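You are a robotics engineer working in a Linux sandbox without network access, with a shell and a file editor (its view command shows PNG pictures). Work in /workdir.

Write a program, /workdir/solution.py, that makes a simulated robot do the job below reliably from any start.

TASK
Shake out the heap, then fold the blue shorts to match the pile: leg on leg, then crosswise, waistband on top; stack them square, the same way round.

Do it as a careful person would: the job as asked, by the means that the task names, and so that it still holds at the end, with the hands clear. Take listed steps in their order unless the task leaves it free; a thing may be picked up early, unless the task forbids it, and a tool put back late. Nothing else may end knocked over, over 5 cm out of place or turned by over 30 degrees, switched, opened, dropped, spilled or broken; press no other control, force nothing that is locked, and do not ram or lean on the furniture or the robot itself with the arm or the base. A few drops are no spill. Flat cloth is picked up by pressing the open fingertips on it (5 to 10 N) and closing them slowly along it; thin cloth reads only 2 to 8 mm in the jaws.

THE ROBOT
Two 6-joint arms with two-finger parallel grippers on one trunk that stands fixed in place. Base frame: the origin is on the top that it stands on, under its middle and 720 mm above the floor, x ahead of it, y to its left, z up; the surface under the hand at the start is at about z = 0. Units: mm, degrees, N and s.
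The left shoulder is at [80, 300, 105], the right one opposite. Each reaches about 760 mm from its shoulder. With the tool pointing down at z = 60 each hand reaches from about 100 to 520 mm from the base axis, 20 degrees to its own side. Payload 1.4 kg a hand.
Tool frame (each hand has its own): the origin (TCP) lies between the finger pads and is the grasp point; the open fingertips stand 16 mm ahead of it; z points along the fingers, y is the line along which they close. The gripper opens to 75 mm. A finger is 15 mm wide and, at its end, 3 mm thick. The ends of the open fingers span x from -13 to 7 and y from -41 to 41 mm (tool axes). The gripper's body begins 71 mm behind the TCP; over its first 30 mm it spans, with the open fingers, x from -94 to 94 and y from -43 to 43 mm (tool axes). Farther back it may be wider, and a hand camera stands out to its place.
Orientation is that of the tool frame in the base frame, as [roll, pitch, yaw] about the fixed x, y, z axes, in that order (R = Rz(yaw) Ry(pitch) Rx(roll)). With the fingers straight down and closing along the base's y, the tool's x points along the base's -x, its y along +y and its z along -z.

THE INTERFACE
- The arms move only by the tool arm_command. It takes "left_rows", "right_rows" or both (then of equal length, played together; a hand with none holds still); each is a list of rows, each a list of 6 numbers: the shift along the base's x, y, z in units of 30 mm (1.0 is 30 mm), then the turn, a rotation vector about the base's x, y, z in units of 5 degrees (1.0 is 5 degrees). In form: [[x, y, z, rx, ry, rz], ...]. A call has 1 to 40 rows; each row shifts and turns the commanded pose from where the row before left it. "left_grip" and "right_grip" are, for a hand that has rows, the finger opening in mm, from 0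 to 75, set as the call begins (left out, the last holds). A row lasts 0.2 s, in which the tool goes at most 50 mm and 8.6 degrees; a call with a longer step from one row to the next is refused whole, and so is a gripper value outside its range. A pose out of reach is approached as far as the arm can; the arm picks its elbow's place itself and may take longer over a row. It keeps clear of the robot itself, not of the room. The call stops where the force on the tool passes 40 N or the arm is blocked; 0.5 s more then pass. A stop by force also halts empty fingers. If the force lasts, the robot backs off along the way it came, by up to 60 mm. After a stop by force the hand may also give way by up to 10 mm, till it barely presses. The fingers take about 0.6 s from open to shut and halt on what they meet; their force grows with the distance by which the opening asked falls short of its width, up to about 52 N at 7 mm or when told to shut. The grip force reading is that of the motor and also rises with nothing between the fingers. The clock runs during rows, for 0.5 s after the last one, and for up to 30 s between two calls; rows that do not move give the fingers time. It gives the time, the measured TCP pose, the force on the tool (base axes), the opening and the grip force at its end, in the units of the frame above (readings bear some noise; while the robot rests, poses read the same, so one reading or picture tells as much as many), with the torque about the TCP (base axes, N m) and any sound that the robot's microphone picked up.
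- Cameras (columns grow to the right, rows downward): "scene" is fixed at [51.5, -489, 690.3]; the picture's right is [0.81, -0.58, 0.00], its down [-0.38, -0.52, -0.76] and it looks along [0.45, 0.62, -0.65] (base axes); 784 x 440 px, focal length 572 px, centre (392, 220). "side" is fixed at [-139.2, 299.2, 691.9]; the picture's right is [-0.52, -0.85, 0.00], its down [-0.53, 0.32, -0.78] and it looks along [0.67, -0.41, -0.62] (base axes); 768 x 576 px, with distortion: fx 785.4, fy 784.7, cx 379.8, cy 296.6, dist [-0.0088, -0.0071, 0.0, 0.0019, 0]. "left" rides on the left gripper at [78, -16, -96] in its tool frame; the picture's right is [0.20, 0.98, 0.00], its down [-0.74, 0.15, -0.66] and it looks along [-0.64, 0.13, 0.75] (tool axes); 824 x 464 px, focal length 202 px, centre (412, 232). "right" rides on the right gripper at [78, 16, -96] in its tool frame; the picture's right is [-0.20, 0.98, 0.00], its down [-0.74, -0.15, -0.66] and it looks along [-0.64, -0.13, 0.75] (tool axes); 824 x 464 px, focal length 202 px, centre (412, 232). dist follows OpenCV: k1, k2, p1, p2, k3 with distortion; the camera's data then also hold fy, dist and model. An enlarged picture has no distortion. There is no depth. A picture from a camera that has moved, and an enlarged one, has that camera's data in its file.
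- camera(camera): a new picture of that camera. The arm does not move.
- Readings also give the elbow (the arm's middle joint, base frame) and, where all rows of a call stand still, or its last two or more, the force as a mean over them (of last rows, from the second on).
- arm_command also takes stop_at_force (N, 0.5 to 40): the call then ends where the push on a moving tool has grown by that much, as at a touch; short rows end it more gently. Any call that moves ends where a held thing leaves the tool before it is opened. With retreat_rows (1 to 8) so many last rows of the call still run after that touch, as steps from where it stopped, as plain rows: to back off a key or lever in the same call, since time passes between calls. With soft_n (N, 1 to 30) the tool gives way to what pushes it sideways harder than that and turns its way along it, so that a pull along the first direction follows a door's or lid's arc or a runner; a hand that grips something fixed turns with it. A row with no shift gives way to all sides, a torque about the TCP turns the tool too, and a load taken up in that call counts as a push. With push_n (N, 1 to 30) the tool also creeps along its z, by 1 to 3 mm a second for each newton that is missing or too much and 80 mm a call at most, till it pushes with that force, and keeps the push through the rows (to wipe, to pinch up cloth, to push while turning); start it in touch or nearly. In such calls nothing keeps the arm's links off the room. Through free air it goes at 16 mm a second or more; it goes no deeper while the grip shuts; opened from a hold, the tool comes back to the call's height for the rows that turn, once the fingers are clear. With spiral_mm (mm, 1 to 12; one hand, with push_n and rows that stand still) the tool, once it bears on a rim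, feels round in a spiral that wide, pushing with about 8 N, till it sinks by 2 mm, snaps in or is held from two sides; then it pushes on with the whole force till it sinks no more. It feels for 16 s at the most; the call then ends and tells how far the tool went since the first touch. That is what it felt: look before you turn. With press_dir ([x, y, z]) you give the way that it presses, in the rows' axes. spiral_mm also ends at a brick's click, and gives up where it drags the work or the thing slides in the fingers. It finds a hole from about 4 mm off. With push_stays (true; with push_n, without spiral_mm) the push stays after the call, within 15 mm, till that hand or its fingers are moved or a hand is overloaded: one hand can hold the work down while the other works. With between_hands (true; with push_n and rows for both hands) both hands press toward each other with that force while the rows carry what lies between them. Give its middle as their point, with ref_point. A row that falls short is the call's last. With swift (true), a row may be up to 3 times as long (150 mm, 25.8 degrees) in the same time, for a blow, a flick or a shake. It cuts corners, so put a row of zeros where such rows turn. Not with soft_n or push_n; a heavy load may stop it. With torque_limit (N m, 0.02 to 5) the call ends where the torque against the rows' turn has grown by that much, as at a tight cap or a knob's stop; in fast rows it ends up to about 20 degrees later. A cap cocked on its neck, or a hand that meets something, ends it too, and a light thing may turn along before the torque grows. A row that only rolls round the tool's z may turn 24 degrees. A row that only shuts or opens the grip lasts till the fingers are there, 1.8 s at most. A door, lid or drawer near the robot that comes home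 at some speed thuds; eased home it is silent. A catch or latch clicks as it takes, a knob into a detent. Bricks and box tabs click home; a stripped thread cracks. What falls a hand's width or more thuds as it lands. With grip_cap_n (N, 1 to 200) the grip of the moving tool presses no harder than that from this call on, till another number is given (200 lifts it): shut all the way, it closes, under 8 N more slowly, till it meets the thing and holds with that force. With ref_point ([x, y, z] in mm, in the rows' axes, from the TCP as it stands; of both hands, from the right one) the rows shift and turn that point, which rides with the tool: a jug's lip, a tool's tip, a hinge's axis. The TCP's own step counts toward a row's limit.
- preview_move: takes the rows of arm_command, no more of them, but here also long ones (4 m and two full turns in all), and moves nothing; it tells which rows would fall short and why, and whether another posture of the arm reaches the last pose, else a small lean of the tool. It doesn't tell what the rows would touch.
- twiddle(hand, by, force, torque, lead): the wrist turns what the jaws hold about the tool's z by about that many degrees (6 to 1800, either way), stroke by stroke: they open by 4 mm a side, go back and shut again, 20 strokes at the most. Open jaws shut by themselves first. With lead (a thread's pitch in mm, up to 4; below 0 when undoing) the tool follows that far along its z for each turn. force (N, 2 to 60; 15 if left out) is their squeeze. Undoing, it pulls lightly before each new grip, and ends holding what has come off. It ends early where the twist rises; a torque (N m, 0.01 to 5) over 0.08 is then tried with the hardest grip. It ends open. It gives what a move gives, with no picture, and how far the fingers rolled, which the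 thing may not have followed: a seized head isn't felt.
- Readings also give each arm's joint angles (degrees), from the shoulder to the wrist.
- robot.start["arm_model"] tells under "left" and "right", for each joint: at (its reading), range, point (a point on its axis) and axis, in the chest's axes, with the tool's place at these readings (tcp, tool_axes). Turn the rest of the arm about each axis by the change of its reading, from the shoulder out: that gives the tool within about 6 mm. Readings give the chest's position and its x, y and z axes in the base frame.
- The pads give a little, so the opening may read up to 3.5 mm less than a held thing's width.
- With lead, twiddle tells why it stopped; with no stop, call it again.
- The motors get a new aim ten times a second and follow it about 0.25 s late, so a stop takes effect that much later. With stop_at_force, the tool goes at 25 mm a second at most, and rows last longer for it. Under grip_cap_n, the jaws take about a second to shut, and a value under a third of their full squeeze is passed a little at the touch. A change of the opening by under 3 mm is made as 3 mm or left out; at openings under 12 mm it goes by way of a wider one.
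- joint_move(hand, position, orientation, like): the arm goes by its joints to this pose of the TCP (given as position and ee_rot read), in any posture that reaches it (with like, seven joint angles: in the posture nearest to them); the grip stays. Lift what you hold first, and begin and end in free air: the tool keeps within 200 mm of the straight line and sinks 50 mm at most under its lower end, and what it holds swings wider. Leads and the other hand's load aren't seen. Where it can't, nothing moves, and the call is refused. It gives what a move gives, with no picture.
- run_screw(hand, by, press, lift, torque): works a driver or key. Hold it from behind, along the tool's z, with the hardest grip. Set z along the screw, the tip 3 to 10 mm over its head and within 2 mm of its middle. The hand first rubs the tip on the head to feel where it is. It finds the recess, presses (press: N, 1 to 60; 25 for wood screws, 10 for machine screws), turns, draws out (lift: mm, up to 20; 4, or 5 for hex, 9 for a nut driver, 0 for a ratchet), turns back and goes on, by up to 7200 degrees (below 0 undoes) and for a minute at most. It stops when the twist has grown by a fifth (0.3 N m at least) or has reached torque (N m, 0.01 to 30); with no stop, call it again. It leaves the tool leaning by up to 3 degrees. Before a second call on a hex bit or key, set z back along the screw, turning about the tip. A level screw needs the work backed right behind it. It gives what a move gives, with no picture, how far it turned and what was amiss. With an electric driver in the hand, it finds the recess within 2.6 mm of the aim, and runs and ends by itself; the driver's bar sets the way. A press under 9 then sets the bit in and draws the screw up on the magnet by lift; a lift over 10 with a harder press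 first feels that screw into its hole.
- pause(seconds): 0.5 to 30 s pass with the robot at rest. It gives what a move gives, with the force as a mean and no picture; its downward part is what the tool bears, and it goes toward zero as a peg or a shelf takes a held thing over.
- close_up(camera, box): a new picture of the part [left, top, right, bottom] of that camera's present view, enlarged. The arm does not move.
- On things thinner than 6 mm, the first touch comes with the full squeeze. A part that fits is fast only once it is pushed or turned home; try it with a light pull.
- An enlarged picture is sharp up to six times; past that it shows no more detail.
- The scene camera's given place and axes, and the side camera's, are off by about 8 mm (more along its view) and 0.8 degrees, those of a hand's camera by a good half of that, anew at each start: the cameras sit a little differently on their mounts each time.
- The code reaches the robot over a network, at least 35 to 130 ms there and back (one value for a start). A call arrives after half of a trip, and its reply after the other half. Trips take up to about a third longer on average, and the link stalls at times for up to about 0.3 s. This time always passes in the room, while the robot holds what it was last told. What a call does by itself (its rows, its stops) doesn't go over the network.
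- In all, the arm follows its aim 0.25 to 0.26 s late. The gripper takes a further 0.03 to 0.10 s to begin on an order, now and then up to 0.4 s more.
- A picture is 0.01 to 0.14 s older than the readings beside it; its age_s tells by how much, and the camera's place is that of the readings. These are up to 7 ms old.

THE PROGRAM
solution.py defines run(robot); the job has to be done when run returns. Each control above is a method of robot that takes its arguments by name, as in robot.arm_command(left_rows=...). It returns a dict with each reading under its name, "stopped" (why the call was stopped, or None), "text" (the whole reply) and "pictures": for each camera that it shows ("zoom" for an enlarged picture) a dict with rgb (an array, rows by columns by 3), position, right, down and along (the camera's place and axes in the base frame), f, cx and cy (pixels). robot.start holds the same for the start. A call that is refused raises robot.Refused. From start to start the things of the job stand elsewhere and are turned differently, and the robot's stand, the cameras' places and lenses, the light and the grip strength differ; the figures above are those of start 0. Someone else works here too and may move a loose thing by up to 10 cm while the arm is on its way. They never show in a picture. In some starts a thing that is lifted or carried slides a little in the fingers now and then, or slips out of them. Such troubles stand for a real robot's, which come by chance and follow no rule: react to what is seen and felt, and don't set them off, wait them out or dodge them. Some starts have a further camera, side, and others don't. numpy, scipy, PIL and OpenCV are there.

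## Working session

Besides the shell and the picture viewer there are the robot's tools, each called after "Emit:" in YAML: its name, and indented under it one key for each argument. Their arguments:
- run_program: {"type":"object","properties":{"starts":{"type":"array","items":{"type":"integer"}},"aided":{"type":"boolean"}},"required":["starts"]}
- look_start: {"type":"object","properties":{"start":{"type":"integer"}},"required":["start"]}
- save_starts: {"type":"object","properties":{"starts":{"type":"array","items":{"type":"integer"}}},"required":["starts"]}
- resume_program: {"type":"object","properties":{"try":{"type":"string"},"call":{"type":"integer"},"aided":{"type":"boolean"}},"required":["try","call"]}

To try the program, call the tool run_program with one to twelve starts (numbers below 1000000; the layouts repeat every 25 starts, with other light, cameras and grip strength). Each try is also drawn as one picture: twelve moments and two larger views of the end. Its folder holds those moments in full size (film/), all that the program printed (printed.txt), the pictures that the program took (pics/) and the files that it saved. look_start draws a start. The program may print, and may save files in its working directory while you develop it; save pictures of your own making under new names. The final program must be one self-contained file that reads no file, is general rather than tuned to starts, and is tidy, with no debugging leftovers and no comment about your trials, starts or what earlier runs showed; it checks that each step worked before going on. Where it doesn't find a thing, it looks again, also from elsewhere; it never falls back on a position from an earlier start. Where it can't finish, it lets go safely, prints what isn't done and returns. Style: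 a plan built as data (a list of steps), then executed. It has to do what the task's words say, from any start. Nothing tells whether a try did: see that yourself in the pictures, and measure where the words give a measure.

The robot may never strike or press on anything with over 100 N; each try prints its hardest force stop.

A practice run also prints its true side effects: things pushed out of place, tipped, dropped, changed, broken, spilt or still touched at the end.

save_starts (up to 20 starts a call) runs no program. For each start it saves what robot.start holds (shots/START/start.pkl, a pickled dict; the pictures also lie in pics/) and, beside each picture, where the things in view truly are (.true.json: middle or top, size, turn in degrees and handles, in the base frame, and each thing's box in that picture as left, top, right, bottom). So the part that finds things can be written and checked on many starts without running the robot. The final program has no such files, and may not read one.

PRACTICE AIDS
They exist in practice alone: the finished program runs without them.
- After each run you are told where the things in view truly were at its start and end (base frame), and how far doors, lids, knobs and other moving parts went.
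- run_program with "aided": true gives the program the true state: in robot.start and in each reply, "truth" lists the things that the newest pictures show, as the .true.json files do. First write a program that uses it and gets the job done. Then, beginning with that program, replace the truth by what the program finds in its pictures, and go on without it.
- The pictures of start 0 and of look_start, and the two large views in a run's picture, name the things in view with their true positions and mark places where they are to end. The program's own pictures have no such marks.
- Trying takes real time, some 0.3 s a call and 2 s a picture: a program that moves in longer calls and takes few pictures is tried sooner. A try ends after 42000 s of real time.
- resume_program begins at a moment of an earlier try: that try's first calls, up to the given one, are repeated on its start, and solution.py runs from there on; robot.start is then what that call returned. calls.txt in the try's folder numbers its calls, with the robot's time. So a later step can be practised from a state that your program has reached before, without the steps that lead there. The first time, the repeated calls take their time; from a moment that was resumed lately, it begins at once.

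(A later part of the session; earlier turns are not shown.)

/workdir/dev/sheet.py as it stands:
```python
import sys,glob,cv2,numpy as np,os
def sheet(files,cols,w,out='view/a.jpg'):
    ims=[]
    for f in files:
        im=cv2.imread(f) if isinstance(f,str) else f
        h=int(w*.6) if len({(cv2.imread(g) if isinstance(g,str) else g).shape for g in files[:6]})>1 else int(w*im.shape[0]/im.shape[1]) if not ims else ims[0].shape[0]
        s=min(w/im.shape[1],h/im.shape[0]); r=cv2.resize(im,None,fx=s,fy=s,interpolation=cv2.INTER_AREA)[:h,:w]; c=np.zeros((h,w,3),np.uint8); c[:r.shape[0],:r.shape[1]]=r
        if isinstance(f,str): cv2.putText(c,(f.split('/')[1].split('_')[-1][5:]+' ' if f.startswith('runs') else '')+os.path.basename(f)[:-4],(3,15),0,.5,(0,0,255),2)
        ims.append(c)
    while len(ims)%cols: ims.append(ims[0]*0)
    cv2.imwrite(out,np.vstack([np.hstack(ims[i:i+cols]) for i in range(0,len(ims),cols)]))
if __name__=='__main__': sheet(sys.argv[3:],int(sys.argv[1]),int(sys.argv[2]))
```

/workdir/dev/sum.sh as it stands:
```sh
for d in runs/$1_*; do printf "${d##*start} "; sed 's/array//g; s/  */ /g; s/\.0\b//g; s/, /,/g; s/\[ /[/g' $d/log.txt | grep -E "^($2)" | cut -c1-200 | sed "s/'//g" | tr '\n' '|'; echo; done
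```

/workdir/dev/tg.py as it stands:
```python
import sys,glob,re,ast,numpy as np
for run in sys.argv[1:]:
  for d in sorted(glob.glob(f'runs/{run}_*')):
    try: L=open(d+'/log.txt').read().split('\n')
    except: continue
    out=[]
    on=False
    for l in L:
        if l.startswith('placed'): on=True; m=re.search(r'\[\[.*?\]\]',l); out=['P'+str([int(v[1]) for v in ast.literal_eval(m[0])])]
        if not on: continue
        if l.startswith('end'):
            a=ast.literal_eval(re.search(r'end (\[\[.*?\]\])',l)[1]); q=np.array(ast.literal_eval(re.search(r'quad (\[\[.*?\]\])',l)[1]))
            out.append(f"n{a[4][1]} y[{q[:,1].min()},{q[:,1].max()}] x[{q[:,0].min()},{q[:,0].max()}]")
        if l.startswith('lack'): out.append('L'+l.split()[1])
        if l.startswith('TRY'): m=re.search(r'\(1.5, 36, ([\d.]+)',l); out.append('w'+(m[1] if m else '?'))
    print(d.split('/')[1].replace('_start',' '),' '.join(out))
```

Emit:
run_program:
  starts: [400,401,404,405,409,410,375,376,377,378,379,380]
  aided: true

```text
start 400: the program ran to its end; ended at 253 s after 160 calls; force stops 0; side effects: none; picture: runs/040_start400/film.png
truly, at the start (base frame, mm): blue shorts middle [412.0, 127.0, 34.0], its own corners (two of the hem, then the upper outer ends) [[454.0, 108.0, 1.0], [472.0, 237.0, 1.0], [370.0, 257.0, 5.0], [314.0, 117.0, 2.0]], the middle of its top edge [407.0, 205.0, 1.0], 18% lying open; folded shorts middle [438.0, -299.0, 34.0], turned 93.0 degrees; folded shorts middle [457.0, -297.0, 18.0], turned 91.0 degrees; clothes board middle [443.0, -302.0, 5.0], turned 92.0 degrees
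truly, at the end (base frame, mm): blue shorts middle [447.0, -318.0, 52.0], its own corners (two of the hem, then the upper outer ends) [[365.0, -158.0, 47.0], [408.0, -184.0, 44.0], [304.0, -267.0, 51.0], [339.0, -321.0, 44.0]], the middle of its top edge [293.0, -433.0, 53.0], 30% lying open; table gas stove middle [80.0, -720.0, 50.0], turned -90.0 degrees; folded shorts middle [439.0, -299.0, 34.0], turned 93.0 degrees; folded shorts middle [458.0, -297.0, 18.0], turned 91.0 degrees; clothes board middle [443.0, -302.0, 5.0], turned 92.0 degrees; clay pot middle [450.0, -780.0, 43.0], turned 90.0 degrees
The shorts lie folded on the pile.

start 401: the program ran to its end; ended at 292 s after 184 calls; force stops 0; side effects: none; picture: runs/040_start401/film.png
truly, at the start (base frame, mm): blue shorts middle [326.0, 227.0, 34.0], its own corners (two of the hem, then the upper outer ends) [[363.0, 198.0, 1.0], [409.0, 320.0, 1.0], [314.0, 362.0, 5.0], [229.0, 239.0, 2.0]], the middle of its top edge [339.0, 304.0, 1.0], 18% lying open; folded shorts middle [329.0, -240.0, 34.0], turned 92.0 degrees; folded shorts middle [348.0, -238.0, 18.0], turned 90.0 degrees; clothes board middle [333.0, -244.0, 5.0], turned 91.0 degrees; clay pot middle [350.0, -680.0, 43.0], turned 90.0 degrees
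truly, at the end (base frame, mm): blue shorts middle [342.0, -258.0, 53.0], its own corners (two of the hem, then the upper outer ends) [[252.0, -101.0, 49.0], [313.0, -139.0, 45.0], [196.0, -220.0, 57.0], [224.0, -216.0, 46.0]], the middle of its top edge [199.0, -372.0, 46.0], 30% lying open; clay pot middle [350.0, -680.0, 43.0], turned 90.0 degrees; folded shorts middle [329.0, -241.0, 34.0], turned 92.0 degrees; folded shorts middle [348.0, -238.0, 18.0], turned 90.0 degrees; table gas stove middle [-20.0, -620.0, 50.0], turned -90.0 degrees; clothes board middle [333.0, -244.0, 5.0], turned 91.0 degrees
The shorts lie folded on the pile.

start 404: the program ran to its end; ended at 425 s after 266 calls; force stops 0; side effects: none; picture: runs/040_start404/film.png
truly, at the start (base frame, mm): blue shorts middle [409.0, 94.0, 34.0], its own corners (two of the hem, then the upper outer ends) [[453.0, 77.0, 1.0], [462.0, 207.0, 1.0], [358.0, 220.0, 5.0], [313.0, 77.0, 2.0]], the middle of its top edge [399.0, 171.0, 1.0], 18% lying open; folded shorts middle [433.0, -359.0, 34.0], turned 89.0 degrees; folded shorts middle [453.0, -360.0, 18.0], turned 86.0 degrees; clothes board middle [437.0, -363.0, 5.0], turned 88.0 degrees
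truly, at the end (base frame, mm): blue shorts middle [438.0, -383.0, 52.0], its own corners (two of the hem, then the upper outer ends) [[368.0, -231.0, 44.0], [452.0, -220.0, 44.0], [291.0, -337.0, 70.0], [308.0, -301.0, 49.0]], the middle of its top edge [275.0, -480.0, 42.0], 31% lying open; folded shorts middle [434.0, -360.0, 34.0], turned 89.0 degrees; folded shorts middle [454.0, -360.0, 18.0], turned 86.0 degrees; clothes board middle [437.0, -363.0, 5.0], turned 87.0 degrees
truly, parts that move: table gas stove gas valve slides from 0 (shut) to 14 (open) mm: -0 at the start, -0 to -0 on the way, -0 at the end
Could not spread the shorts by their waistband: a leg lies doubled over.
Could not spread the shorts by their waistband: a leg lies doubled over.
Could not spread the shorts by their waistband: the jaws did not catch all of the cloth.
Could not lay the legs' side on the pile's: the jaws did not catch all of the cloth.
Could not have the stack square: an edge of the shorts lies 26 mm from the pile's.
Not done: have the stack square.

start 405: the program ran to its end; ended at 287 s after 180 calls; force stops 0; side effects: none; picture: runs/040_start405/film.png
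truly, at the start (base frame, mm): blue shorts middle [441.0, 187.0, 34.0], its own corners (two of the hem, then the upper outer ends) [[485.0, 170.0, 1.0], [494.0, 299.0, 1.0], [391.0, 313.0, 5.0], [344.0, 171.0, 2.0]], the middle of its top edge [432.0, 264.0, 1.0], 18% lying open; folded shorts middle [404.0, -276.0, 34.0], turned 93.0 degrees; folded shorts middle [423.0, -274.0, 18.0], turned 90.0 degrees; clothes board middle [408.0, -280.0, 5.0], turned 92.0 degrees; clay pot middle [400.0, -730.0, 43.0], turned 90.0 degrees
truly, at the end (base frame, mm): blue shorts middle [413.0, -307.0, 53.0], its own corners (two of the hem, then the upper outer ends) [[316.0, -194.0, 55.0], [367.0, -137.0, 44.0], [256.0, -271.0, 54.0], [317.0, -297.0, 43.0]], the middle of its top edge [278.0, -442.0, 53.0], 30% lying open; folded shorts middle [404.0, -276.0, 34.0], turned 93.0 degrees; folded shorts middle [423.0, -274.0, 18.0], turned 90.0 degrees; clothes board middle [408.0, -280.0, 5.0], turned 92.0 degrees
truly, parts that move: table gas stove cartridge cover turns from 0 (shut) to 110 (open) degrees: -0 at the start, -0 to -0 on the way, -0 at the end
Could not have the stack square: an edge of the shorts lies 27 mm from the pile's.
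Not done: have the stack square.

start 409: the program ran to its end; ended at 380 s after 270 calls; force stops 0; side effects: none; picture: runs/040_start409/film.png
truly, at the start (base frame, mm): blue shorts middle [402.0, 141.0, 34.0], its own corners (two of the hem, then the upper outer ends) [[440.0, 114.0, 1.0], [484.0, 236.0, 1.0], [388.0, 277.0, 5.0], [305.0, 152.0, 2.0]], the middle of its top edge [414.0, 219.0, 1.0], 18% lying open; folded shorts middle [449.0, -299.0, 34.0], turned 91.0 degrees; folded shorts middle [469.0, -296.0, 18.0], turned 88.0 degrees; clothes board middle [453.0, -303.0, 5.0], turned 90.0 degrees
truly, at the end (base frame, mm): blue shorts middle [461.0, -322.0, 53.0], its own corners (two of the hem, then the upper outer ends) [[407.0, -157.0, 46.0], [426.0, -184.0, 44.0], [321.0, -277.0, 65.0], [308.0, -274.0, 51.0]], the middle of its top edge [335.0, -436.0, 62.0], 29% lying open; table gas stove middle [80.0, -720.0, 50.0], turned -90.0 degrees; folded shorts middle [450.0, -301.0, 34.0], turned 90.0 degrees; folded shorts middle [469.0, -297.0, 18.0], turned 88.0 degrees; clay pot middle [450.0, -780.0, 43.0], turned 90.0 degrees
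Could not lay the legs' side on the pile's: the jaws did not catch all of the cloth.
The shorts lie folded on the pile.

start 410: the program ran to its end; ended at 234 s after 138 calls; force stops 0; side effects: none; picture: runs/040_start410/film.png
truly, at the start (base frame, mm): blue shorts middle [437.0, 148.0, 34.0], its own corners (two of the hem, then the upper outer ends) [[476.0, 123.0, 1.0], [512.0, 248.0, 1.0], [414.0, 283.0, 5.0], [339.0, 153.0, 2.0]], the middle of its top edge [443.0, 226.0, 1.0], 18% lying open; folded shorts middle [450.0, -295.0, 34.0], turned 93.0 degrees; folded shorts middle [469.0, -293.0, 18.0], turned 90.0 degrees; clothes board middle [454.0, -298.0, 5.0], turned 92.0 degrees
truly, at the end (base frame, mm): blue shorts middle [463.0, -308.0, 54.0], its own corners (two of the hem, then the upper outer ends) [[399.0, -153.0, 46.0], [434.0, -169.0, 44.0], [317.0, -271.0, 61.0], [349.0, -298.0, 46.0]], the middle of its top edge [317.0, -442.0, 51.0], 29% lying open; table gas stove middle [80.0, -720.0, 50.0], turned -90.0 degrees; folded shorts middle [450.0, -295.0, 34.0], turned 93.0 degrees; folded shorts middle [469.0, -293.0, 18.0], turned 90.0 degrees; clothes board middle [454.0, -298.0, 5.0], turned 92.0 degrees; clay pot middle [450.0, -780.0, 43.0], turned 90.0 degrees
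The shorts lie folded on the pile.

start 375: the program ran to its end; ended at 305 s after 205 calls; force stops 0; side effects: none; picture: runs/040_start375/film.png
truly, at the start (base frame, mm): blue shorts middle [412.0, 127.0, 34.0], its own corners (two of the hem, then the upper outer ends) [[454.0, 108.0, 1.0], [472.0, 237.0, 1.0], [370.0, 257.0, 5.0], [314.0, 117.0, 2.0]], the middle of its top edge [407.0, 205.0, 1.0], 18% lying open; folded shorts middle [438.0, -299.0, 34.0], turned 93.0 degrees; folded shorts middle [457.0, -297.0, 18.0], turned 91.0 degrees; clothes board middle [443.0, -302.0, 5.0], turned 92.0 degrees
truly, at the end (base frame, mm): blue shorts middle [437.0, -379.0, 50.0], its own corners (two of the hem, then the upper outer ends) [[332.0, -485.0, 1.0], [383.0, -154.0, 44.0], [295.0, -309.0, 42.0], [290.0, -466.0, 45.0]], the middle of its top edge [325.0, -481.0, 57.0], 34% lying open; folded shorts middle [439.0, -299.0, 34.0], turned 93.0 degrees; folded shorts middle [458.0, -297.0, 18.0], turned 91.0 degrees; clothes board middle [443.0, -302.0, 5.0], turned 92.0 degrees
Could not have the stack square: an edge of the shorts lies 85 mm from the pile's.
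Not done: have the stack square.

start 376: the program ran to its end; ended at 336 s after 220 calls; force stops 0; side effects: none; picture: runs/040_start376/film.png
truly, at the start (base frame, mm): blue shorts middle [326.0, 227.0, 34.0], its own corners (two of the hem, then the upper outer ends) [[363.0, 198.0, 1.0], [409.0, 320.0, 1.0], [314.0, 362.0, 5.0], [229.0, 239.0, 2.0]], the middle of its top edge [339.0, 304.0, 1.0], 18% lying open; folded shorts middle [329.0, -240.0, 34.0], turned 92.0 degrees; folded shorts middle [348.0, -238.0, 18.0], turned 90.0 degrees; clothes board middle [333.0, -244.0, 5.0], turned 91.0 degrees; clay pot middle [350.0, -680.0, 43.0], turned 90.0 degrees
truly, at the end (base frame, mm): blue shorts middle [344.0, -262.0, 53.0], its own corners (two of the hem, then the upper outer ends) [[247.0, -115.0, 41.0], [281.0, -163.0, 44.0], [201.0, -220.0, 58.0], [244.0, -242.0, 46.0]], the middle of its top edge [215.0, -387.0, 53.0], 29% lying open; clay pot middle [350.0, -680.0, 43.0], turned 90.0 degrees; folded shorts middle [329.0, -241.0, 34.0], turned 92.0 degrees; folded shorts middle [348.0, -238.0, 18.0], turned 90.0 degrees; table gas stove middle [-20.0, -620.0, 50.0], turned -90.0 degrees; clothes board middle [333.0, -244.0, 5.0], turned 91.0 degrees
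Could not lay the legs' side on the pile's: the arms were stopped (stopped in row 1 (left hand): the held thing left the tool; the commanded pose is now the measured one).
The shorts lie folded on the pile.

start 377: the program ran to its end; ended at 403 s after 274 calls; force stops 0; side effects: none; picture: runs/040_start377/film.png
truly, at the start (base frame, mm): blue shorts middle [334.0, 230.0, 34.0], its own corners (two of the hem, then the upper outer ends) [[379.0, 217.0, 1.0], [376.0, 347.0, 1.0], [272.0, 351.0, 5.0], [239.0, 205.0, 2.0]], the middle of its top edge [317.0, 306.0, 1.0], 18% lying open; folded shorts middle [357.0, -284.0, 34.0], turned 90.0 degrees; folded shorts middle [376.0, -281.0, 18.0], turned 88.0 degrees; clothes board middle [361.0, -287.0, 5.0], turned 89.0 degrees; clay pot middle [350.0, -680.0, 43.0], turned 90.0 degrees
truly, at the end (base frame, mm): blue shorts middle [364.0, -305.0, 54.0], its own corners (two of the hem, then the upper outer ends) [[274.0, -143.0, 37.0], [389.0, -230.0, 44.0], [216.0, -278.0, 58.0], [221.0, -267.0, 55.0]], the middle of its top edge [241.0, -426.0, 57.0], 31% lying open; clay pot middle [350.0, -680.0, 43.0], turned 90.0 degrees; folded shorts middle [358.0, -285.0, 34.0], turned 90.0 degrees; folded shorts middle [377.0, -282.0, 18.0], turned 88.0 degrees; clothes board middle [361.0, -288.0, 5.0], turned 89.0 degrees; table gas stove middle [-20.0, -620.0, 50.0], turned -90.0 degrees
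Could not lay the legs' side on the pile's: the jaws did not catch all of the cloth.
The shorts lie folded on the pile.

start 378: the program ran to its end; ended at 261 s after 160 calls; force stops 0; side effects: none; picture: runs/040_start378/film.png
truly, at the start (base frame, mm): blue shorts middle [431.0, 189.0, 34.0], its own corners (two of the hem, then the upper outer ends) [[478.0, 188.0, 1.0], [443.0, 313.0, 1.0], [342.0, 291.0, 5.0], [345.0, 141.0, 2.0]], the middle of its top edge [396.0, 259.0, 1.0], 18% lying open; folded shorts middle [391.0, -302.0, 34.0], turned 87.0 degrees; folded shorts middle [411.0, -306.0, 18.0], turned 84.0 degrees; clothes board middle [395.0, -306.0, 5.0], turned 85.0 degrees; clay pot middle [400.0, -730.0, 43.0], turned 90.0 degrees
truly, at the end (base frame, mm): blue shorts middle [395.0, -325.0, 53.0], its own corners (two of the hem, then the upper outer ends) [[341.0, -161.0, 46.0], [392.0, -190.0, 44.0], [248.0, -284.0, 66.0], [298.0, -300.0, 43.0]], the middle of its top edge [226.0, -432.0, 42.0], 31% lying open; clay pot middle [400.0, -730.0, 43.0], turned 90.0 degrees; folded shorts middle [391.0, -302.0, 34.0], turned 87.0 degrees; table gas stove middle [30.0, -670.0, 50.0], turned -90.0 degrees; folded shorts middle [411.0, -306.0, 18.0], turned 84.0 degrees; clothes board middle [395.0, -306.0, 5.0], turned 85.0 degrees; table gas stove cartridge cover middle [22.0, -790.0, 92.0], turned to -0.0 degrees (shut 0.0, open 110.0)
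truly, parts that move: table gas stove cartridge cover turns from 0 (shut) to 110 (open) degrees: -0 at the start, -0 to -0 on the way, -0 at the end
The shorts lie folded on the pile.

start 379: the program ran to its end; ended at 330 s after 209 calls; force stops 0; side effects: shorts pile was pushed out of place; picture: runs/040_start379/film.png
truly, at the start (base frame, mm): blue shorts middle [409.0, 94.0, 34.0], its own corners (two of the hem, then the upper outer ends) [[453.0, 77.0, 1.0], [462.0, 207.0, 1.0], [358.0, 220.0, 5.0], [313.0, 77.0, 2.0]], the middle of its top edge [399.0, 171.0, 1.0], 18% lying open; folded shorts middle [433.0, -359.0, 34.0], turned 89.0 degrees; folded shorts middle [453.0, -360.0, 18.0], turned 86.0 degrees; clothes board middle [437.0, -363.0, 5.0], turned 88.0 degrees
truly, at the end (base frame, mm): blue shorts middle [452.0, -320.0, 54.0], its own corners (two of the hem, then the upper outer ends) [[445.0, -205.0, 44.0], [485.0, -190.0, 52.0], [364.0, -270.0, 70.0], [348.0, -218.0, 60.0]], the middle of its top edge [277.0, -387.0, 41.0], 27% lying open; folded shorts middle [447.0, -283.0, 34.0], turned 81.0 degrees; folded shorts middle [463.0, -292.0, 18.0], turned 79.0 degrees; clothes board middle [438.0, -363.0, 5.0], turned 87.0 degrees
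truly, parts that move: table gas stove gas valve slides from 0 (shut) to 14 (open) mm: -0 at the start, -0 to -0 on the way, -0 at the end
Could not lay the legs' side on the pile's: the jaws did not catch all of the cloth.
Could not lay the legs' side on the pile's: the cloth is out of reach.
Could not have the stack square: an edge of the shorts lies 79 mm from the pile's.
Not done: have the stack square.

start 380: the program ran to its end; ended at 351 s after 223 calls; force stops 1, the hardest at 40 N; side effects: none; picture: runs/040_start380/film.png
truly, at the start (base frame, mm): blue shorts middle [441.0, 187.0, 34.0], its own corners (two of the hem, then the upper outer ends) [[485.0, 170.0, 1.0], [494.0, 299.0, 1.0], [391.0, 313.0, 5.0], [344.0, 171.0, 2.0]], the middle of its top edge [432.0, 264.0, 1.0], 18% lying open; folded shorts middle [404.0, -276.0, 34.0], turned 93.0 degrees; folded shorts middle [423.0, -274.0, 18.0], turned 90.0 degrees; clothes board middle [408.0, -280.0, 5.0], turned 92.0 degrees; clay pot middle [400.0, -730.0, 43.0], turned 90.0 degrees
truly, at the end (base frame, mm): blue shorts middle [412.0, -295.0, 53.0], its own corners (two of the hem, then the upper outer ends) [[335.0, -210.0, 43.0], [367.0, -142.0, 48.0], [256.0, -256.0, 54.0], [317.0, -302.0, 44.0]], the middle of its top edge [267.0, -423.0, 53.0], 29% lying open; clay pot middle [400.0, -730.0, 43.0], turned 90.0 degrees; table gas stove middle [30.0, -670.0, 50.0], turned -90.0 degrees; folded shorts middle [404.0, -276.0, 34.0], turned 93.0 degrees; folded shorts middle [423.0, -274.0, 18.0], turned 90.0 degrees; clothes board middle [408.0, -280.0, 5.0], turned 92.0 degrees; table gas stove cartridge cover middle [22.0, -790.0, 92.0], turned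 to -0.0 degrees (shut 0.0, open 110.0)
truly, parts that move: table gas stove cartridge cover turns from 0 (shut) to 110 (open) degrees: -0 at the start, -0 to -0 on the way, -0 at the end
Could not lay the legs' side on the pile's: the arms were stopped (stopped in row 2 (left hand): the force on the tool passed its limit at 40 N (the readings are from after the stop); the commanded pose is now the measured one).
The shorts lie folded on the pile.
```

```bash
cd /workdir; sed -i "s/m=re.search(r'\\\\(1.5, 36, (\[\\\\d.\]+)',l)/m=re.search(r'\\\\(1.5, 36, ([\\\\d.]+)',l)/" dev/tg.py; python3 dev/tg.py 040; sh dev/sum.sh 040 "took|tugged|TROUBLE|legs|span"
```

```text
040 375 P[209, 34] n-30 y[-60,271] x[7,266] L24 w1.8 n-30 y[-60,294] x[8,259] L10 w2.1 n-30 y[-61,306] x[8,247] L2 n-31 y[-61,306] x[9,251]
040 376 P[212, 34] n0 y[-17,241] x[16,263] L24 w2.2 n0 y[-14,267] x[17,261] L22 n3 y[-14,266] x[15,261] L24 w3.0 n3 y[-12,288] x[17,258] L2 n3 y[-15,288] x[17,260]
040 377 P[208, 33] n2 y[-9,256] x[-6,263] L24 w0.0 w0.0 w1.7 n2 y[-9,256] x[-6,259] L24 w1.7 n2 y[-8,289] x[-4,259] L12 w0.0 w0.9 w0.0 n3 y[-9,293] x[-6,259] L14 w2.0 n3 y[-9,292] x[-4,259] L12 w2.3 n3 y[-9,301] x[-3,258] L2 n4 y[-8,302] x[-3,263]
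040 378 P[222, 33] n5 y[3,285] x[-18,273] L12 w2.4 n7 y[4,291] x[-22,270] L4 n7 y[5,291] x[-22,274]
040 379 P[213, 36] n17 y[-10,239] x[-17,277] L10 w0.0 w0.0 w0.0 n16 y[-10,242] x[-15,276] L-66 w2.1 n16 y[-9,245] x[-16,264] L-66 n16 y[-22,243] x[-16,265]
040 380 P[218, 33] n-4 y[-8,253] x[-8,266] L22 w1.6 n-5 y[-8,262] x[-10,262] L14 w1.4 n6 y[-3,278] x[-9,265] L18 w2.0 n5 y[1,295] x[-8,260] L8 n5 y[1,295] x[-8,261]
040 400 P[217, 32] n21 y[4,272] x[-17,267] L20 w1.5 n19 y[6,290] x[-17,260] L6 n19 y[0,290] x[-17,271]
040 401 P[220, 34] n18 y[-13,276] x[-1,269] L14 w2.3 n17 y[-13,284] x[0,261] L14 w2.3 n18 y[-10,301] x[1,258] L4 n19 y[-13,301] x[1,261]
040 404 P[229, 35] n19 y[-9,276] x[-24,270] L10 w0.0 w0.0 w0.0 n22 y[-8,287] x[-24,266] L2 n22 y[-11,287] x[-24,268]
040 405 P[221, 35] n-12 y[-12,291] x[3,270] L16 w1.7 n-14 y[-14,301] x[0,262] L6 n-14 y[-14,301] x[1,267]
040 409 P[211, 33] n12 y[-11,255] x[0,281] L20 w0.0 w1.5 n12 y[-11,273] x[-1,278] L20 w0.0 w0.0 w0.0 n11 y[-11,271] x[0,277] L22 w3.9 n11 y[-2,290] x[0,272] L14 w1.5 n10 y[-2,301] x[0,273] L6 n10 y[-4,301] x[0,272]
040 410 P[231, 34] n5 y[5,304] x[-5,279] L0 n5 y[3,303] x[-5,284]
375 span 290 242|span 390 347|span 390 350|legs [269. 204.]|span 362|span 184 [-73. 38. 30. 62. -45. -115.] [62. 78. -5.]|took [4. 7.]|tugged [-2. 5.] 56|took [0. 1.]|tugged [-4. 4.] 55|TROUBLE have the stack square an edge of the shorts lies 85 mm from the piles|
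376 span 290 235|span 367 329|span 367 336|legs [262. 174.]|span 361|span 187 [-75. 23. 39. 81. -28. -115.] [77. 61. -13.]|took [-7. 7.]|tugged [0. -1.] 60|TROUBLE lay the legs side on the piles the arms were stopped (stopped in row 1 (left hand): the held thing left the tool; the commanded pose is now the measured one)|took [-5. 3.]|tugged [-1. 2.] 58|
377 span 290 257|span 389 343|span 389 344|legs [169. 261.]|span 369|span 189 [-75. 31. 30. 72. -26. -113.] [78. 58. -21.]|took [-6. -1.]|tugged [1. -1.] 58|took [-8. -0.]|tugged [-1. 2.] 59|TROUBLE lay the legs side on the piles the jaws did not catch all of the cloth|took [-3. 5.]|tugged [0. -1.] 59|took [-3. 6.]|tugged [-2. 1.] 57|
378 span 290 253|span 391 339|span 391 340|legs [238. 273.]|span 366|span 207 [-75. 33. 30. 70. -37. -114.] [69. 71. -6.]|took [0. 2.]|tugged [-2. 3.] 59|
379 span 290 241|span 407 359|span 407 360|legs [177. 244.]|span 366|span 197 [-70. 41. 30. 51. -33. -115.] [71. 67. -18.]|TROUBLE lay the legs side on the piles the jaws did not catch all of the cloth|took [4. -5.]|tugged [4. -4.] 68|TROUBLE lay the legs side on the piles the cloth is out of reach|TROUBLE have the stack square an edge of the shorts lies 79 mm from the piles|
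380 span 290 243|span 387 346|span 387 345|legs [262. 175.]|span 369|span 195 [-75. 32. 30. 71. -38. -115.] [69. 71. -4.]|took [8. 6.]|tugged [-0. -1.] 60|TROUBLE lay the legs side on the piles the arms were stopped (stopped in row 2 (left hand): the force on the tool passed its limit at 40 N (the readings are from after the stop); the commanded pose |took [4. 9.]|tugged [-0. -1.] 55|
400 span 290 246|span 376 349|span 376 351|legs [279. 261.]|span 365|span 197 [-73. 37. 30. 64. -48. -115.] [60. 79. 0.]|took [2. 1.]|tugged [-3. 5.] 57|
401 span 290 235|span 379 332|span 379 334|legs [186. 282.]|span 368|span 189 [-75. 24. 38. 84. -29. -115.] [76. 63. -10.]|took [-5. 7.]|tugged [-1. -3.] 61|took [-9. 6.]|tugged [0. -1.] 61|
404 span 290 245|span 362 340|span 402 348|legs [153. 251.]|TROUBLE spread the shorts by their waistband a leg lies doubled over|span 419 359|span 419 364|legs [145. 251.]|TROUBLE spread the shorts by their waistband a leg lies doubled over|TROUBLE spread the shorts by their waistband the jaws did not catch all of the cloth|span 410 352|span 410 354|legs [187. 247.]|span 365|span 210 [-71. 41. 30. 53. -36. -115.] [69. 71. -13.]|TROUBLE lay the legs side on the piles the jaws did not catch all of the cloth|TROUBLE have the stack square an edge of the shorts lies 26 mm from the piles|
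405 span 290 241|span 379 341|span 379 346|legs [253. 228.]|span 354|span 187 [-75. 32. 30. 72. -39. -115.] [69. 71. -3.]|took [2. 8.]|tugged [-1. 2.] 56|TROUBLE have the stack square an edge of the shorts lies 27 mm from the piles|
409 span 290 243|span 380 326|span 380 329|legs [258. 214.]|span 362|span 193 [-73. 38. 30. 60. -48. -114.] [57. 81. 0.]|took [-8. 6.]|tugged [2. 4.] 49|TROUBLE lay the legs side on the piles the jaws did not catch all of the cloth|took [-5. 9.]|tugged [2. 3.] 49|took [-18. 10.]|tugged [2. 3.] 45|
410 span 290 244|span 380 329|span 380 330|legs [256. 270.]|span 363|span 215 [-73. 37. 30. 66. -54. -115.] [55. 82. 7.]|
```

```bash
cd /workdir; python3 dev/vs.py 040 7 270 end; cat dev/vs.py
```

```text
# vs.py RUN cols width name[,name] [starts...] : sheet of the program's drawn views
import sys,glob,os; sys.path.insert(0,'/workdir/dev')
from sheet import *
run,cols,w,names=sys.argv[1:5]; ds=[f'runs/{run}_start{s}' for s in sys.argv[5:]] or sorted(glob.glob(f'runs/{run}_*'),key=lambda d:int(d.split('start')[1].split('_')[0]))
if os.path.exists('view/a.jpg'): os.remove('view/a.jpg')
sheet([cv2.resize(cv2.imread(f),(361,341)) if int(w)<=361 else cv2.imread(f) for d in ds for f in sorted(glob.glob(d+'/v*.jpg')) if any(n in f.split('/')[-1] for n in names.split(','))],int(cols),int(w))
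```

View /workdir/view/a.jpg

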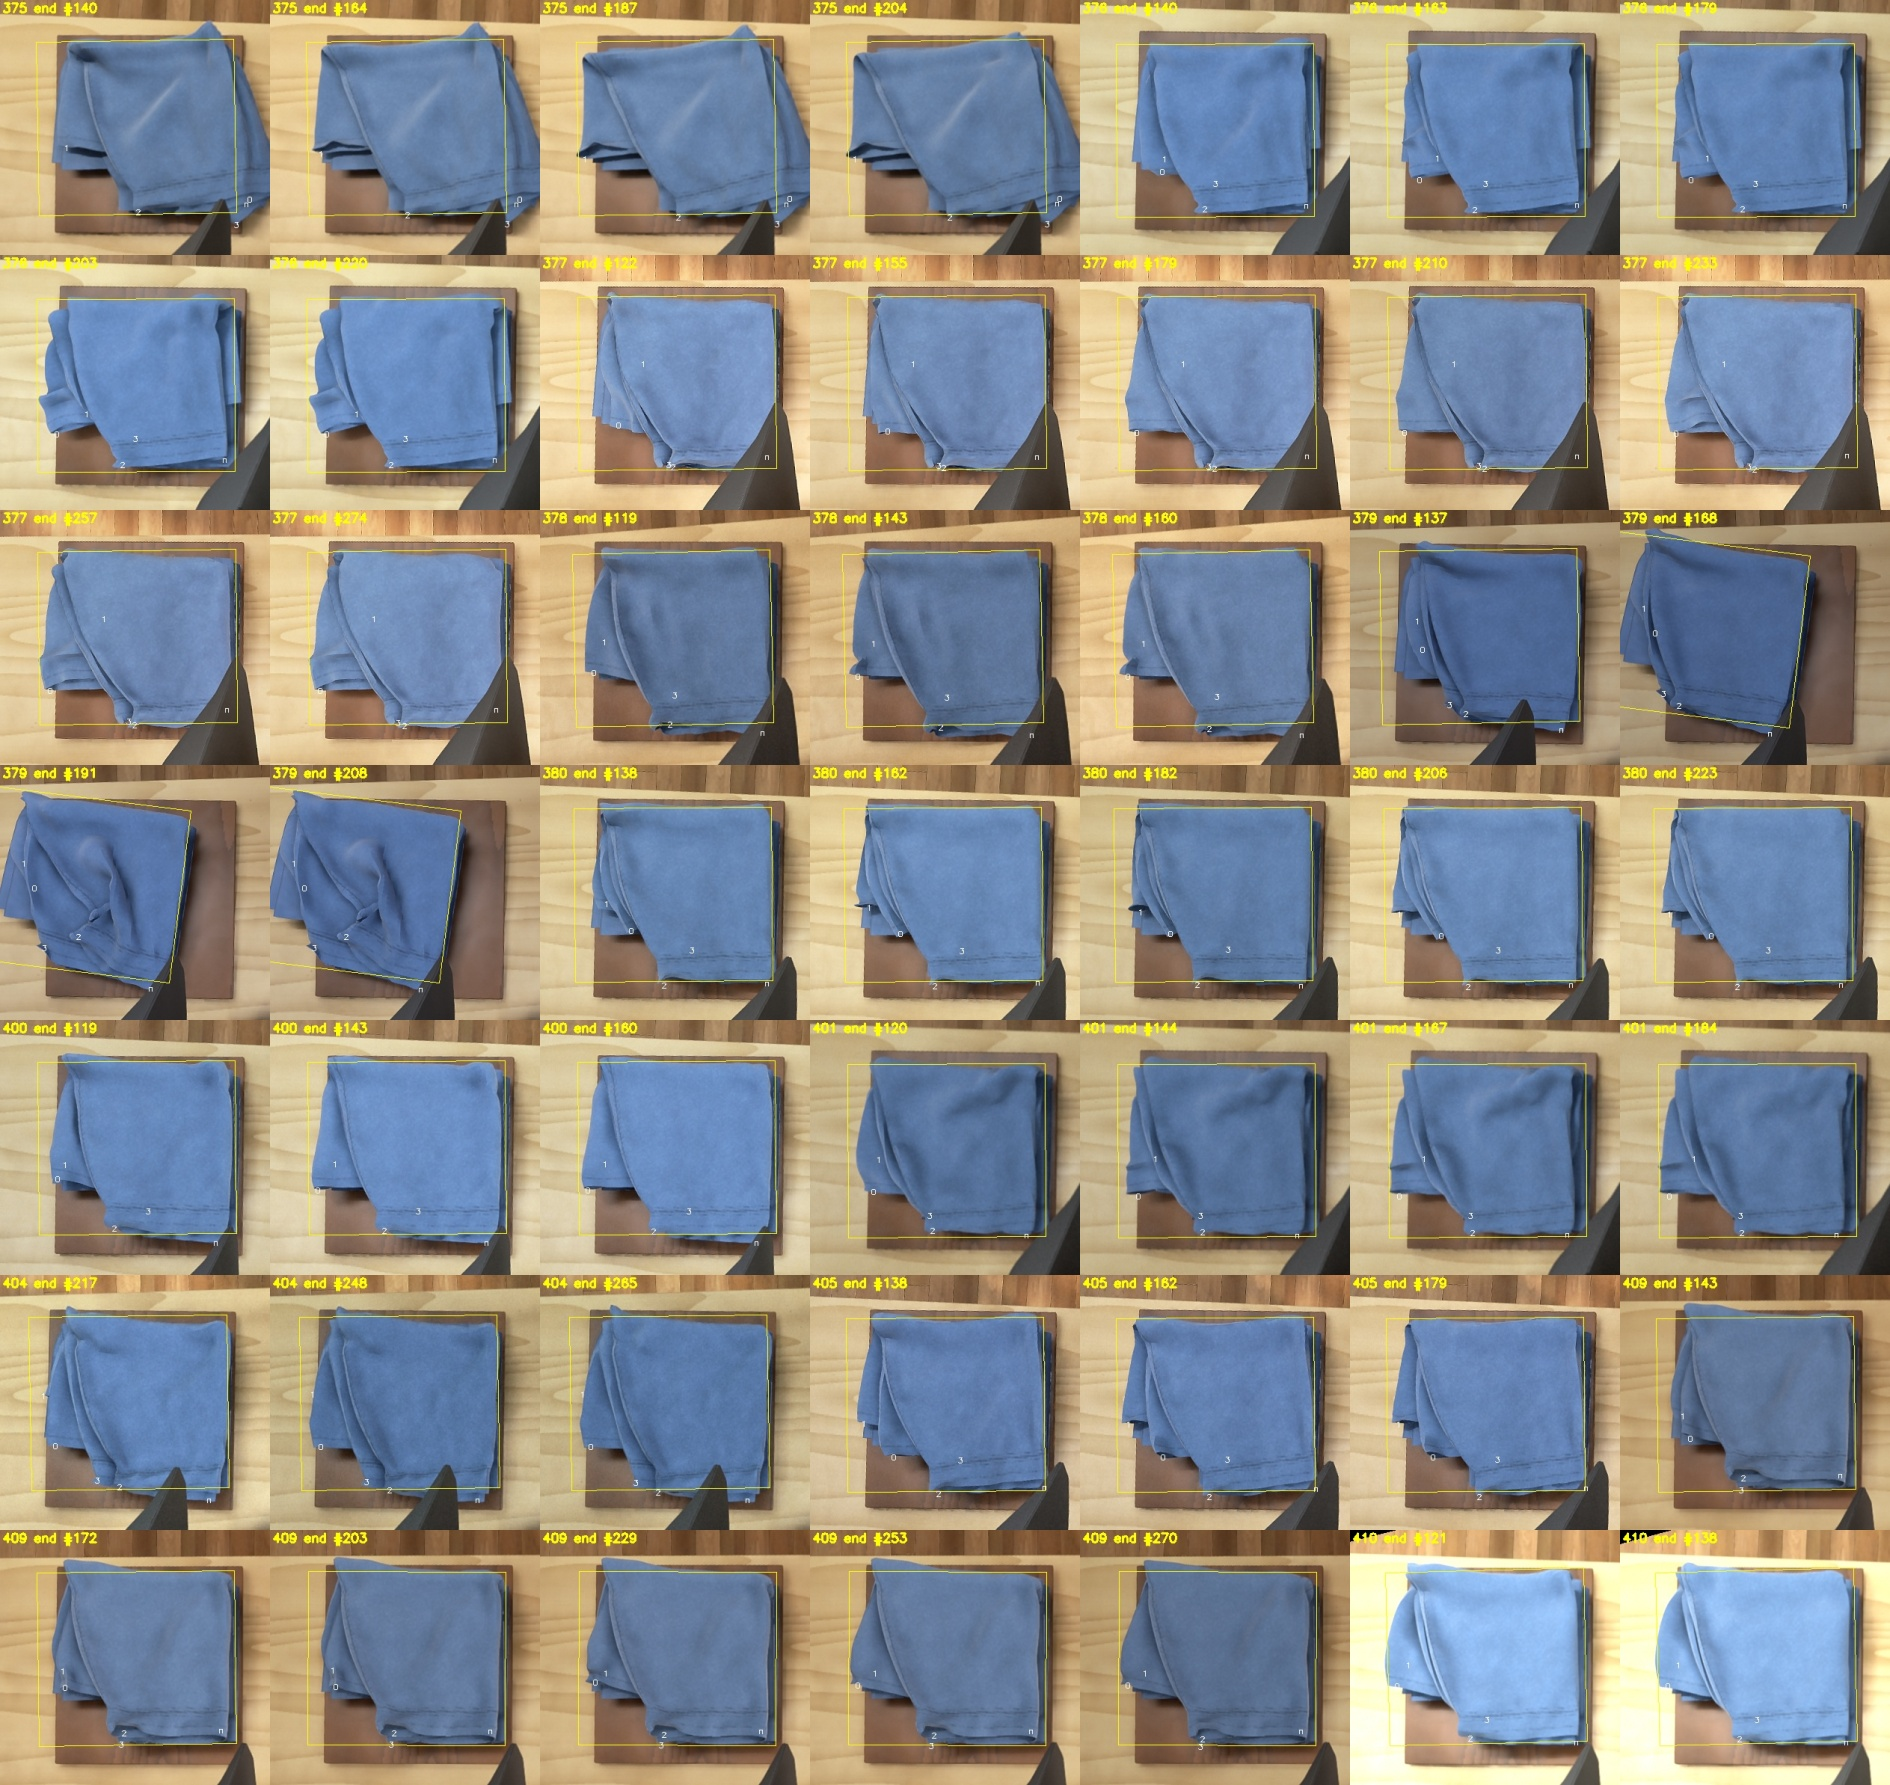

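```bash
cd /workdir; cat dev/lg.sh; sh dev/lg.sh 040 379 137 162 170; echo; sh dev/lg.sh 040 380 164 176 200
```

```text
# lg.sh RUN START FROM TO : compact log
grep -v "camera\|close_up" runs/$1_start$2/log.txt | awk -v a=$3 -v b=$4 '/^#/{n=substr($1,2)+0} n>=a&&n<=b' | sed 's/real=[0-9]* cpu=[0-9.]*//; s/array//g; s/\.0\b//g; s/\. / /g; s/\.\]/]/g; s/  */ /g; s/, /,/g; s/hand out of reach,approached as far as the arm can: row [0-9]* //g; s/.swift.: True,\?//; s/\[ /[/g' | cut -c1-${5:-190}
#138 t=227.4 14 {'left_grip': 36,'right_grip': 30} L[388 -231 119] F[-2 2 -0] w36/0 R[323 -418 126] F[-1 -1 1] w30.1/0 n[280 -484 43] 
#141 t=229 3 L[398 -243 88] F[-1 2 -1] w36/0 R[324 -422 97] F[-0 0 1] w30.1/0 n[280 -484 43] 
#142 t=229.8 1 L[404 -250 85] F[-1 1 -0] w36/0 R[322 -422 87] F[0 -1 1] w30.1/0 n[280 -484 43] 
#143 t=230.8 1 L[406 -250 81] F[0 0 1] w36/0 R[322 -423 87] F[0 0 1] w30.1/0 n[280 -484 43] 
offs [[2,-2,4],[-0,0,-1]]
#144 t=232.4 5 L[408 -255 56] F[-4 6 11] w36/0 R[322 -423 62] F[1 -0 12] w30.1/0 n[280 -483 45] 
#145 t=238 1 {'grip_cap_n': 25,'left_grip': 0} L[413 -262 53] F[-2 3 6] w0/0 R[322 -423 62] F[1 -1 11] w30.1/0 n[280 -483 44] 
#146 t=238.8 1 {'grip_cap_n': 45,'left_grip': 0} L[413 -262 53] F[-3 3 8] w0/0 R[322 -423 62] F[1 -0 12] w30.1/0 n[280 -483 44] 
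#147 t=239.6 1 {'grip_cap_n': 200,'left_grip': 0} L[413 -262 53] F[-2 2 8] w0/0 R[322 -423 62] F[1 0 12] w30.1/0 n[280 -483 44] 
TRY 7 {0: (1.5,36,0,([3.3,-3.1,1.3])),1: (0,30,30.1,([-1.2,0.6,-1.7]))}
#148 t=240.8 1 {'left_grip': 36} L[413 -262 54] F[-2 2 7] w36/0 R[322 -423 62] F[1 -2 12] w30.1/0 n[280 -483 44] 
#149 t=241.9 3 L[415 -264 51] F[-2 3 11] w36/0 R[322 -423 62] F[1 -0 11] w30.1/0 n[280 -483 44] 
#150 t=247.5 1 {'grip_cap_n': 25,'left_grip': 0} L[416 -265 50] F[-0 -1 12] w0/0 R[322 -422 61] F[-0 -1 11] w30.1/1 n[280 -483 44] 
#151 t=248.3 1 {'grip_cap_n': 45,'left_grip': 0} L[416 -265 50] F[-1 0 13] w0/0 R[322 -422 61] F[1 -1 12] w30.1/0 n[280 -483 44] 
#152 t=249.1 1 {'grip_cap_n': 200,'left_grip': 0} L[416 -265 50] F[0 0 12] w0/0 R[322 -422 61] F[1 -1 13] w30.1/0 n[280 -483 44] 
TRY 4 {0: (1.5,36,0,([7.1,-6 ,-2.1]))}
#153 t=250.2 1 {'left_grip': 36} L[417 -266 51] F[1 -0 13] w36/0 R[322 -422 61] F[2 -0 12] w30.1/0 n[280 -483 44] 
#154 t=251.7 3 L[416 -265 48] F[-1 1 16] w36/0 R[322 -422 61] F[0 0 11] w30.1/0 n[280 -483 44] 
#155 t=257.2 1 {'grip_cap_n': 25,'left_grip': 0} L[416 -264 48] F[-1 0 16] w0/0 R[322 -422 61] F[0 -0 12] w30.1/0 n[280 -483 44] 
#156 t=258 1 {'grip_cap_n': 45,'left_grip': 0} L[416 -264 48] F[-1 -0 16] w0/0 R[322 -422 61] F[1 -1 11] w30.1/0 n[280 -483 44] 
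#157 t=258.8 1 {'grip_cap_n': 200,'left_grip': 0} L[416 -264 48] F[-0 0 16] w0/0 R[322 -422 61] F[0 0 11] w30.1/0 n[280 -483 44] 
TRY 4 {0: (1.5,36,0,([6.5,-5.8,-3.5]))}
#158 t=259.8 1 {'left_grip': 36} L[417 -264 49] F[-2 2 15] w36/0 R[322 -422 61] F[1 -1 12] w30.1/0 n[280 -483 44] 
#159 t=260.8 1 {'left_grip': 45,'right_grip': 45} L[416 -265 49] F[0 0 16] w44.8/0 R[322 -421 61] F[1 -0 12] w44.8/0 n[280 -483 44] 
#160 t=262.2 4 L[406 -250 53] F[-0 -1 13] w44.8/0 R[329 -424 100] F[1 0 -0] w45.1/0 n[280 -484 42] 
TROUBLE lay the legs' side on the pile's the jaws did not catch all of the cloth
#161 t=265.4 13 {'left_grip': 75,'right_grip': 75} L[421 300 406] F[1 0 2] w74.9/0 R[256 -182 486] F[-1 -1 -1] w74.9/0 n[278 -386 43] 
#162 t=266.2 1 L[420 299 406] F[1 0 2] w74.9/0 R[256 -181 486] F[1 -1 -1] w74.9/0 n[278 -386 43] 

#166 t=273.4 3 L[366 -139 97] F[-2 2 -1] w36/0 R[304 -336 96] F[-1 -0 -0] w30/0 n[271 -433 53] 
#167 t=274.4 1 L[373 -146 103] F[-2 2 0] w36/0 R[305 -337 87] F[-0 -1 1] w30/0 n[271 -433 53] 
#168 t=275.3 1 L[371 -150 102] F[0 1 1] w36/0 R[305 -337 86] F[-0 -1 1] w30/0 n[271 -433 53] 
offs [[2,-4,6],[1,0,-2]]
#169 t=276.9 5 L[369 -150 68] F[-1 3 8] w35.9/0 R[305 -336 63] F[1 0 11] w30.2/1 n[271 -432 53] 
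#170 t=279.6 1 {'grip_cap_n': 25,'left_grip': 0} L[365 -153 68] F[-3 2 10] w6.4/24 R[305 -336 63] F[1 -1 13] w30.1/1 n[271 -432 53] 
#171 t=280.4 1 {'grip_cap_n': 45,'left_grip': 0} L[365 -153 69] F[-2 2 12] w1.4/54 R[305 -336 63] F[1 -1 14] w30.1/0 n[271 -432 53] 
#172 t=281.2 1 {'grip_cap_n': 200,'left_grip': 0} L[365 -153 69] F[-2 2 11] w1.4/54 R[305 -336 63] F[1 -1 14] w30.1/0 n[271 -432 53] 
TRY 7 {0: (1.5,36,1.4,([-12 ,3.3,-1.2])),1: (0,30,30.1,([0 ,1.2,-0.3]))}
#173 t=283.3 1 {'left_grip': 36} L[365 -152 79] F[-2 2 -0] w36.4/0 R[305 -336 63] F[0 -1 15] w30.1/0 n[271 -432 54] left (row 1: the arm can't take that pose from this posture; short by 0 mm and 5 deg
#174 t=284.3 3 L[366 -152 75] F[-1 2 -0] w36.4/0 R[305 -336 64] F[1 -1 6] w30.1/1 n[271 -432 53] STOP stopped in row 2 (left hand): the force on the tool passed its limit at 40 N (the readings are fro
TROUBLE lay the legs' side on the pile's the arms were stopped (stopped in row 2 (left hand): the force on the tool passed its limit at 40 N (the readings are from after the stop); the commanded pose 
#175 t=288.1 14 {'left_grip': 75,'right_grip': 75} L[420 296 401] F[1 -0 1] w75/0 R[254 -177 483] F[1 0 -1] w75/0 n[266 -422 53] stops so far: 1,the hardest at 40 N
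#176 t=288.9 1 L[420 295 401] F[0 0 1] w75/0 R[255 -178 482] F[-1 1 -2] w75/0 n[266 -422 53] stops so far: 1,the hardest at 40 N
```

```bash
cd /workdir; python3 dev/vs.py 040 4 361 MI,half,pair,first 375 379 376; python3 dev/rg.py 040
```

```text
375 skew  5.0 line  2.0 hemY [198. 267.] hi 280 n [ 19. -10.] | pred hem [204. 269.] n -44 | got hem [-35 259] n [ 11 -30] y -60 271 | d [-239.  -10.   14.]
376 skew  5.9 line  1.9 hemY [250. 258.] hi 279 n [22. -2.] | pred hem [261. 267.] n -38 | got hem [231 228] n [16  0] y -17 241 | d [-30. -39.  38.]
377 skew  6.6 line  3.9 hemY [245. 268.] hi 281 n [25.  9.] | pred hem [265. 282.] n -21 | got hem [241 200] n [16  2] y -9 256 | d [-24. -82.  23.]
378 skew  5.2 line  3.6 hemY [254. 257.] hi 277 n [11.  2.] | pred hem [269. 270.] n -22 | got hem [274 256] n [-18   5] y 3 285 | d [  5. -14.  27.]
379 skew  6.0 line  3.2 hemY [254. 263.] hi 282 n [6. 8.] | pred hem [264. 269.] n -30 | got hem [238 245] n [-16  17] y -10 239 | d [-26. -24.  47.]
380 skew  6.1 line  4.3 hemY [257. 257.] hi 280 n [6. 4.] | pred hem [276. 273.] n -22 | got hem [214 254] n [-6 -4] y -8 253 | d [-62. -19.  18.]
400 skew  7.8 line  3.7 hemY [268. 255.] hi 279 n [11. 10.] | pred hem [292. 280.] n -22 | got hem [274 262] n [-17  21] y 4 272 | d [-18. -18.  43.]
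401 skew  8.4 line  4.0 hemY [263. 261.] hi 285 n [15. -0.] | pred hem [292. 285.] n -37 | got hem [263 255] n [ 0 18] y -13 276 | d [-29. -30.  55.]
404 skew  7.6 line  4.1 hemY [256. 266.] hi 288 n [ 8. 17.] | pred hem [277. 280.] n -22 | got hem [265 283] n [-21  19] y -9 276 | d [-12.   3.  41.]
405 skew  6.1 line  3.1 hemY [220. 265.] hi 281 n [9. 4.] | pred hem [242. 282.] n -23 | got hem [230 278] n [  3 -12] y -12 291 | d [-12.  -4.  11.]
409 skew  5.2 line  5.1 hemY [185. 251.] hi 276 n [35.  8.] | pred hem [207. 272.] n -7 | got hem [252 263] n [21 12] y -11 255 | d [45. -9. 19.]
410 skew  5.9 line  2.9 hemY [260. 235.] hi 283 n [12. -1.] | pred hem [286. 261.] n -19 | got hem [290 272] n [-5  5] y 5 304 | d [ 4. 11. 24.]
```

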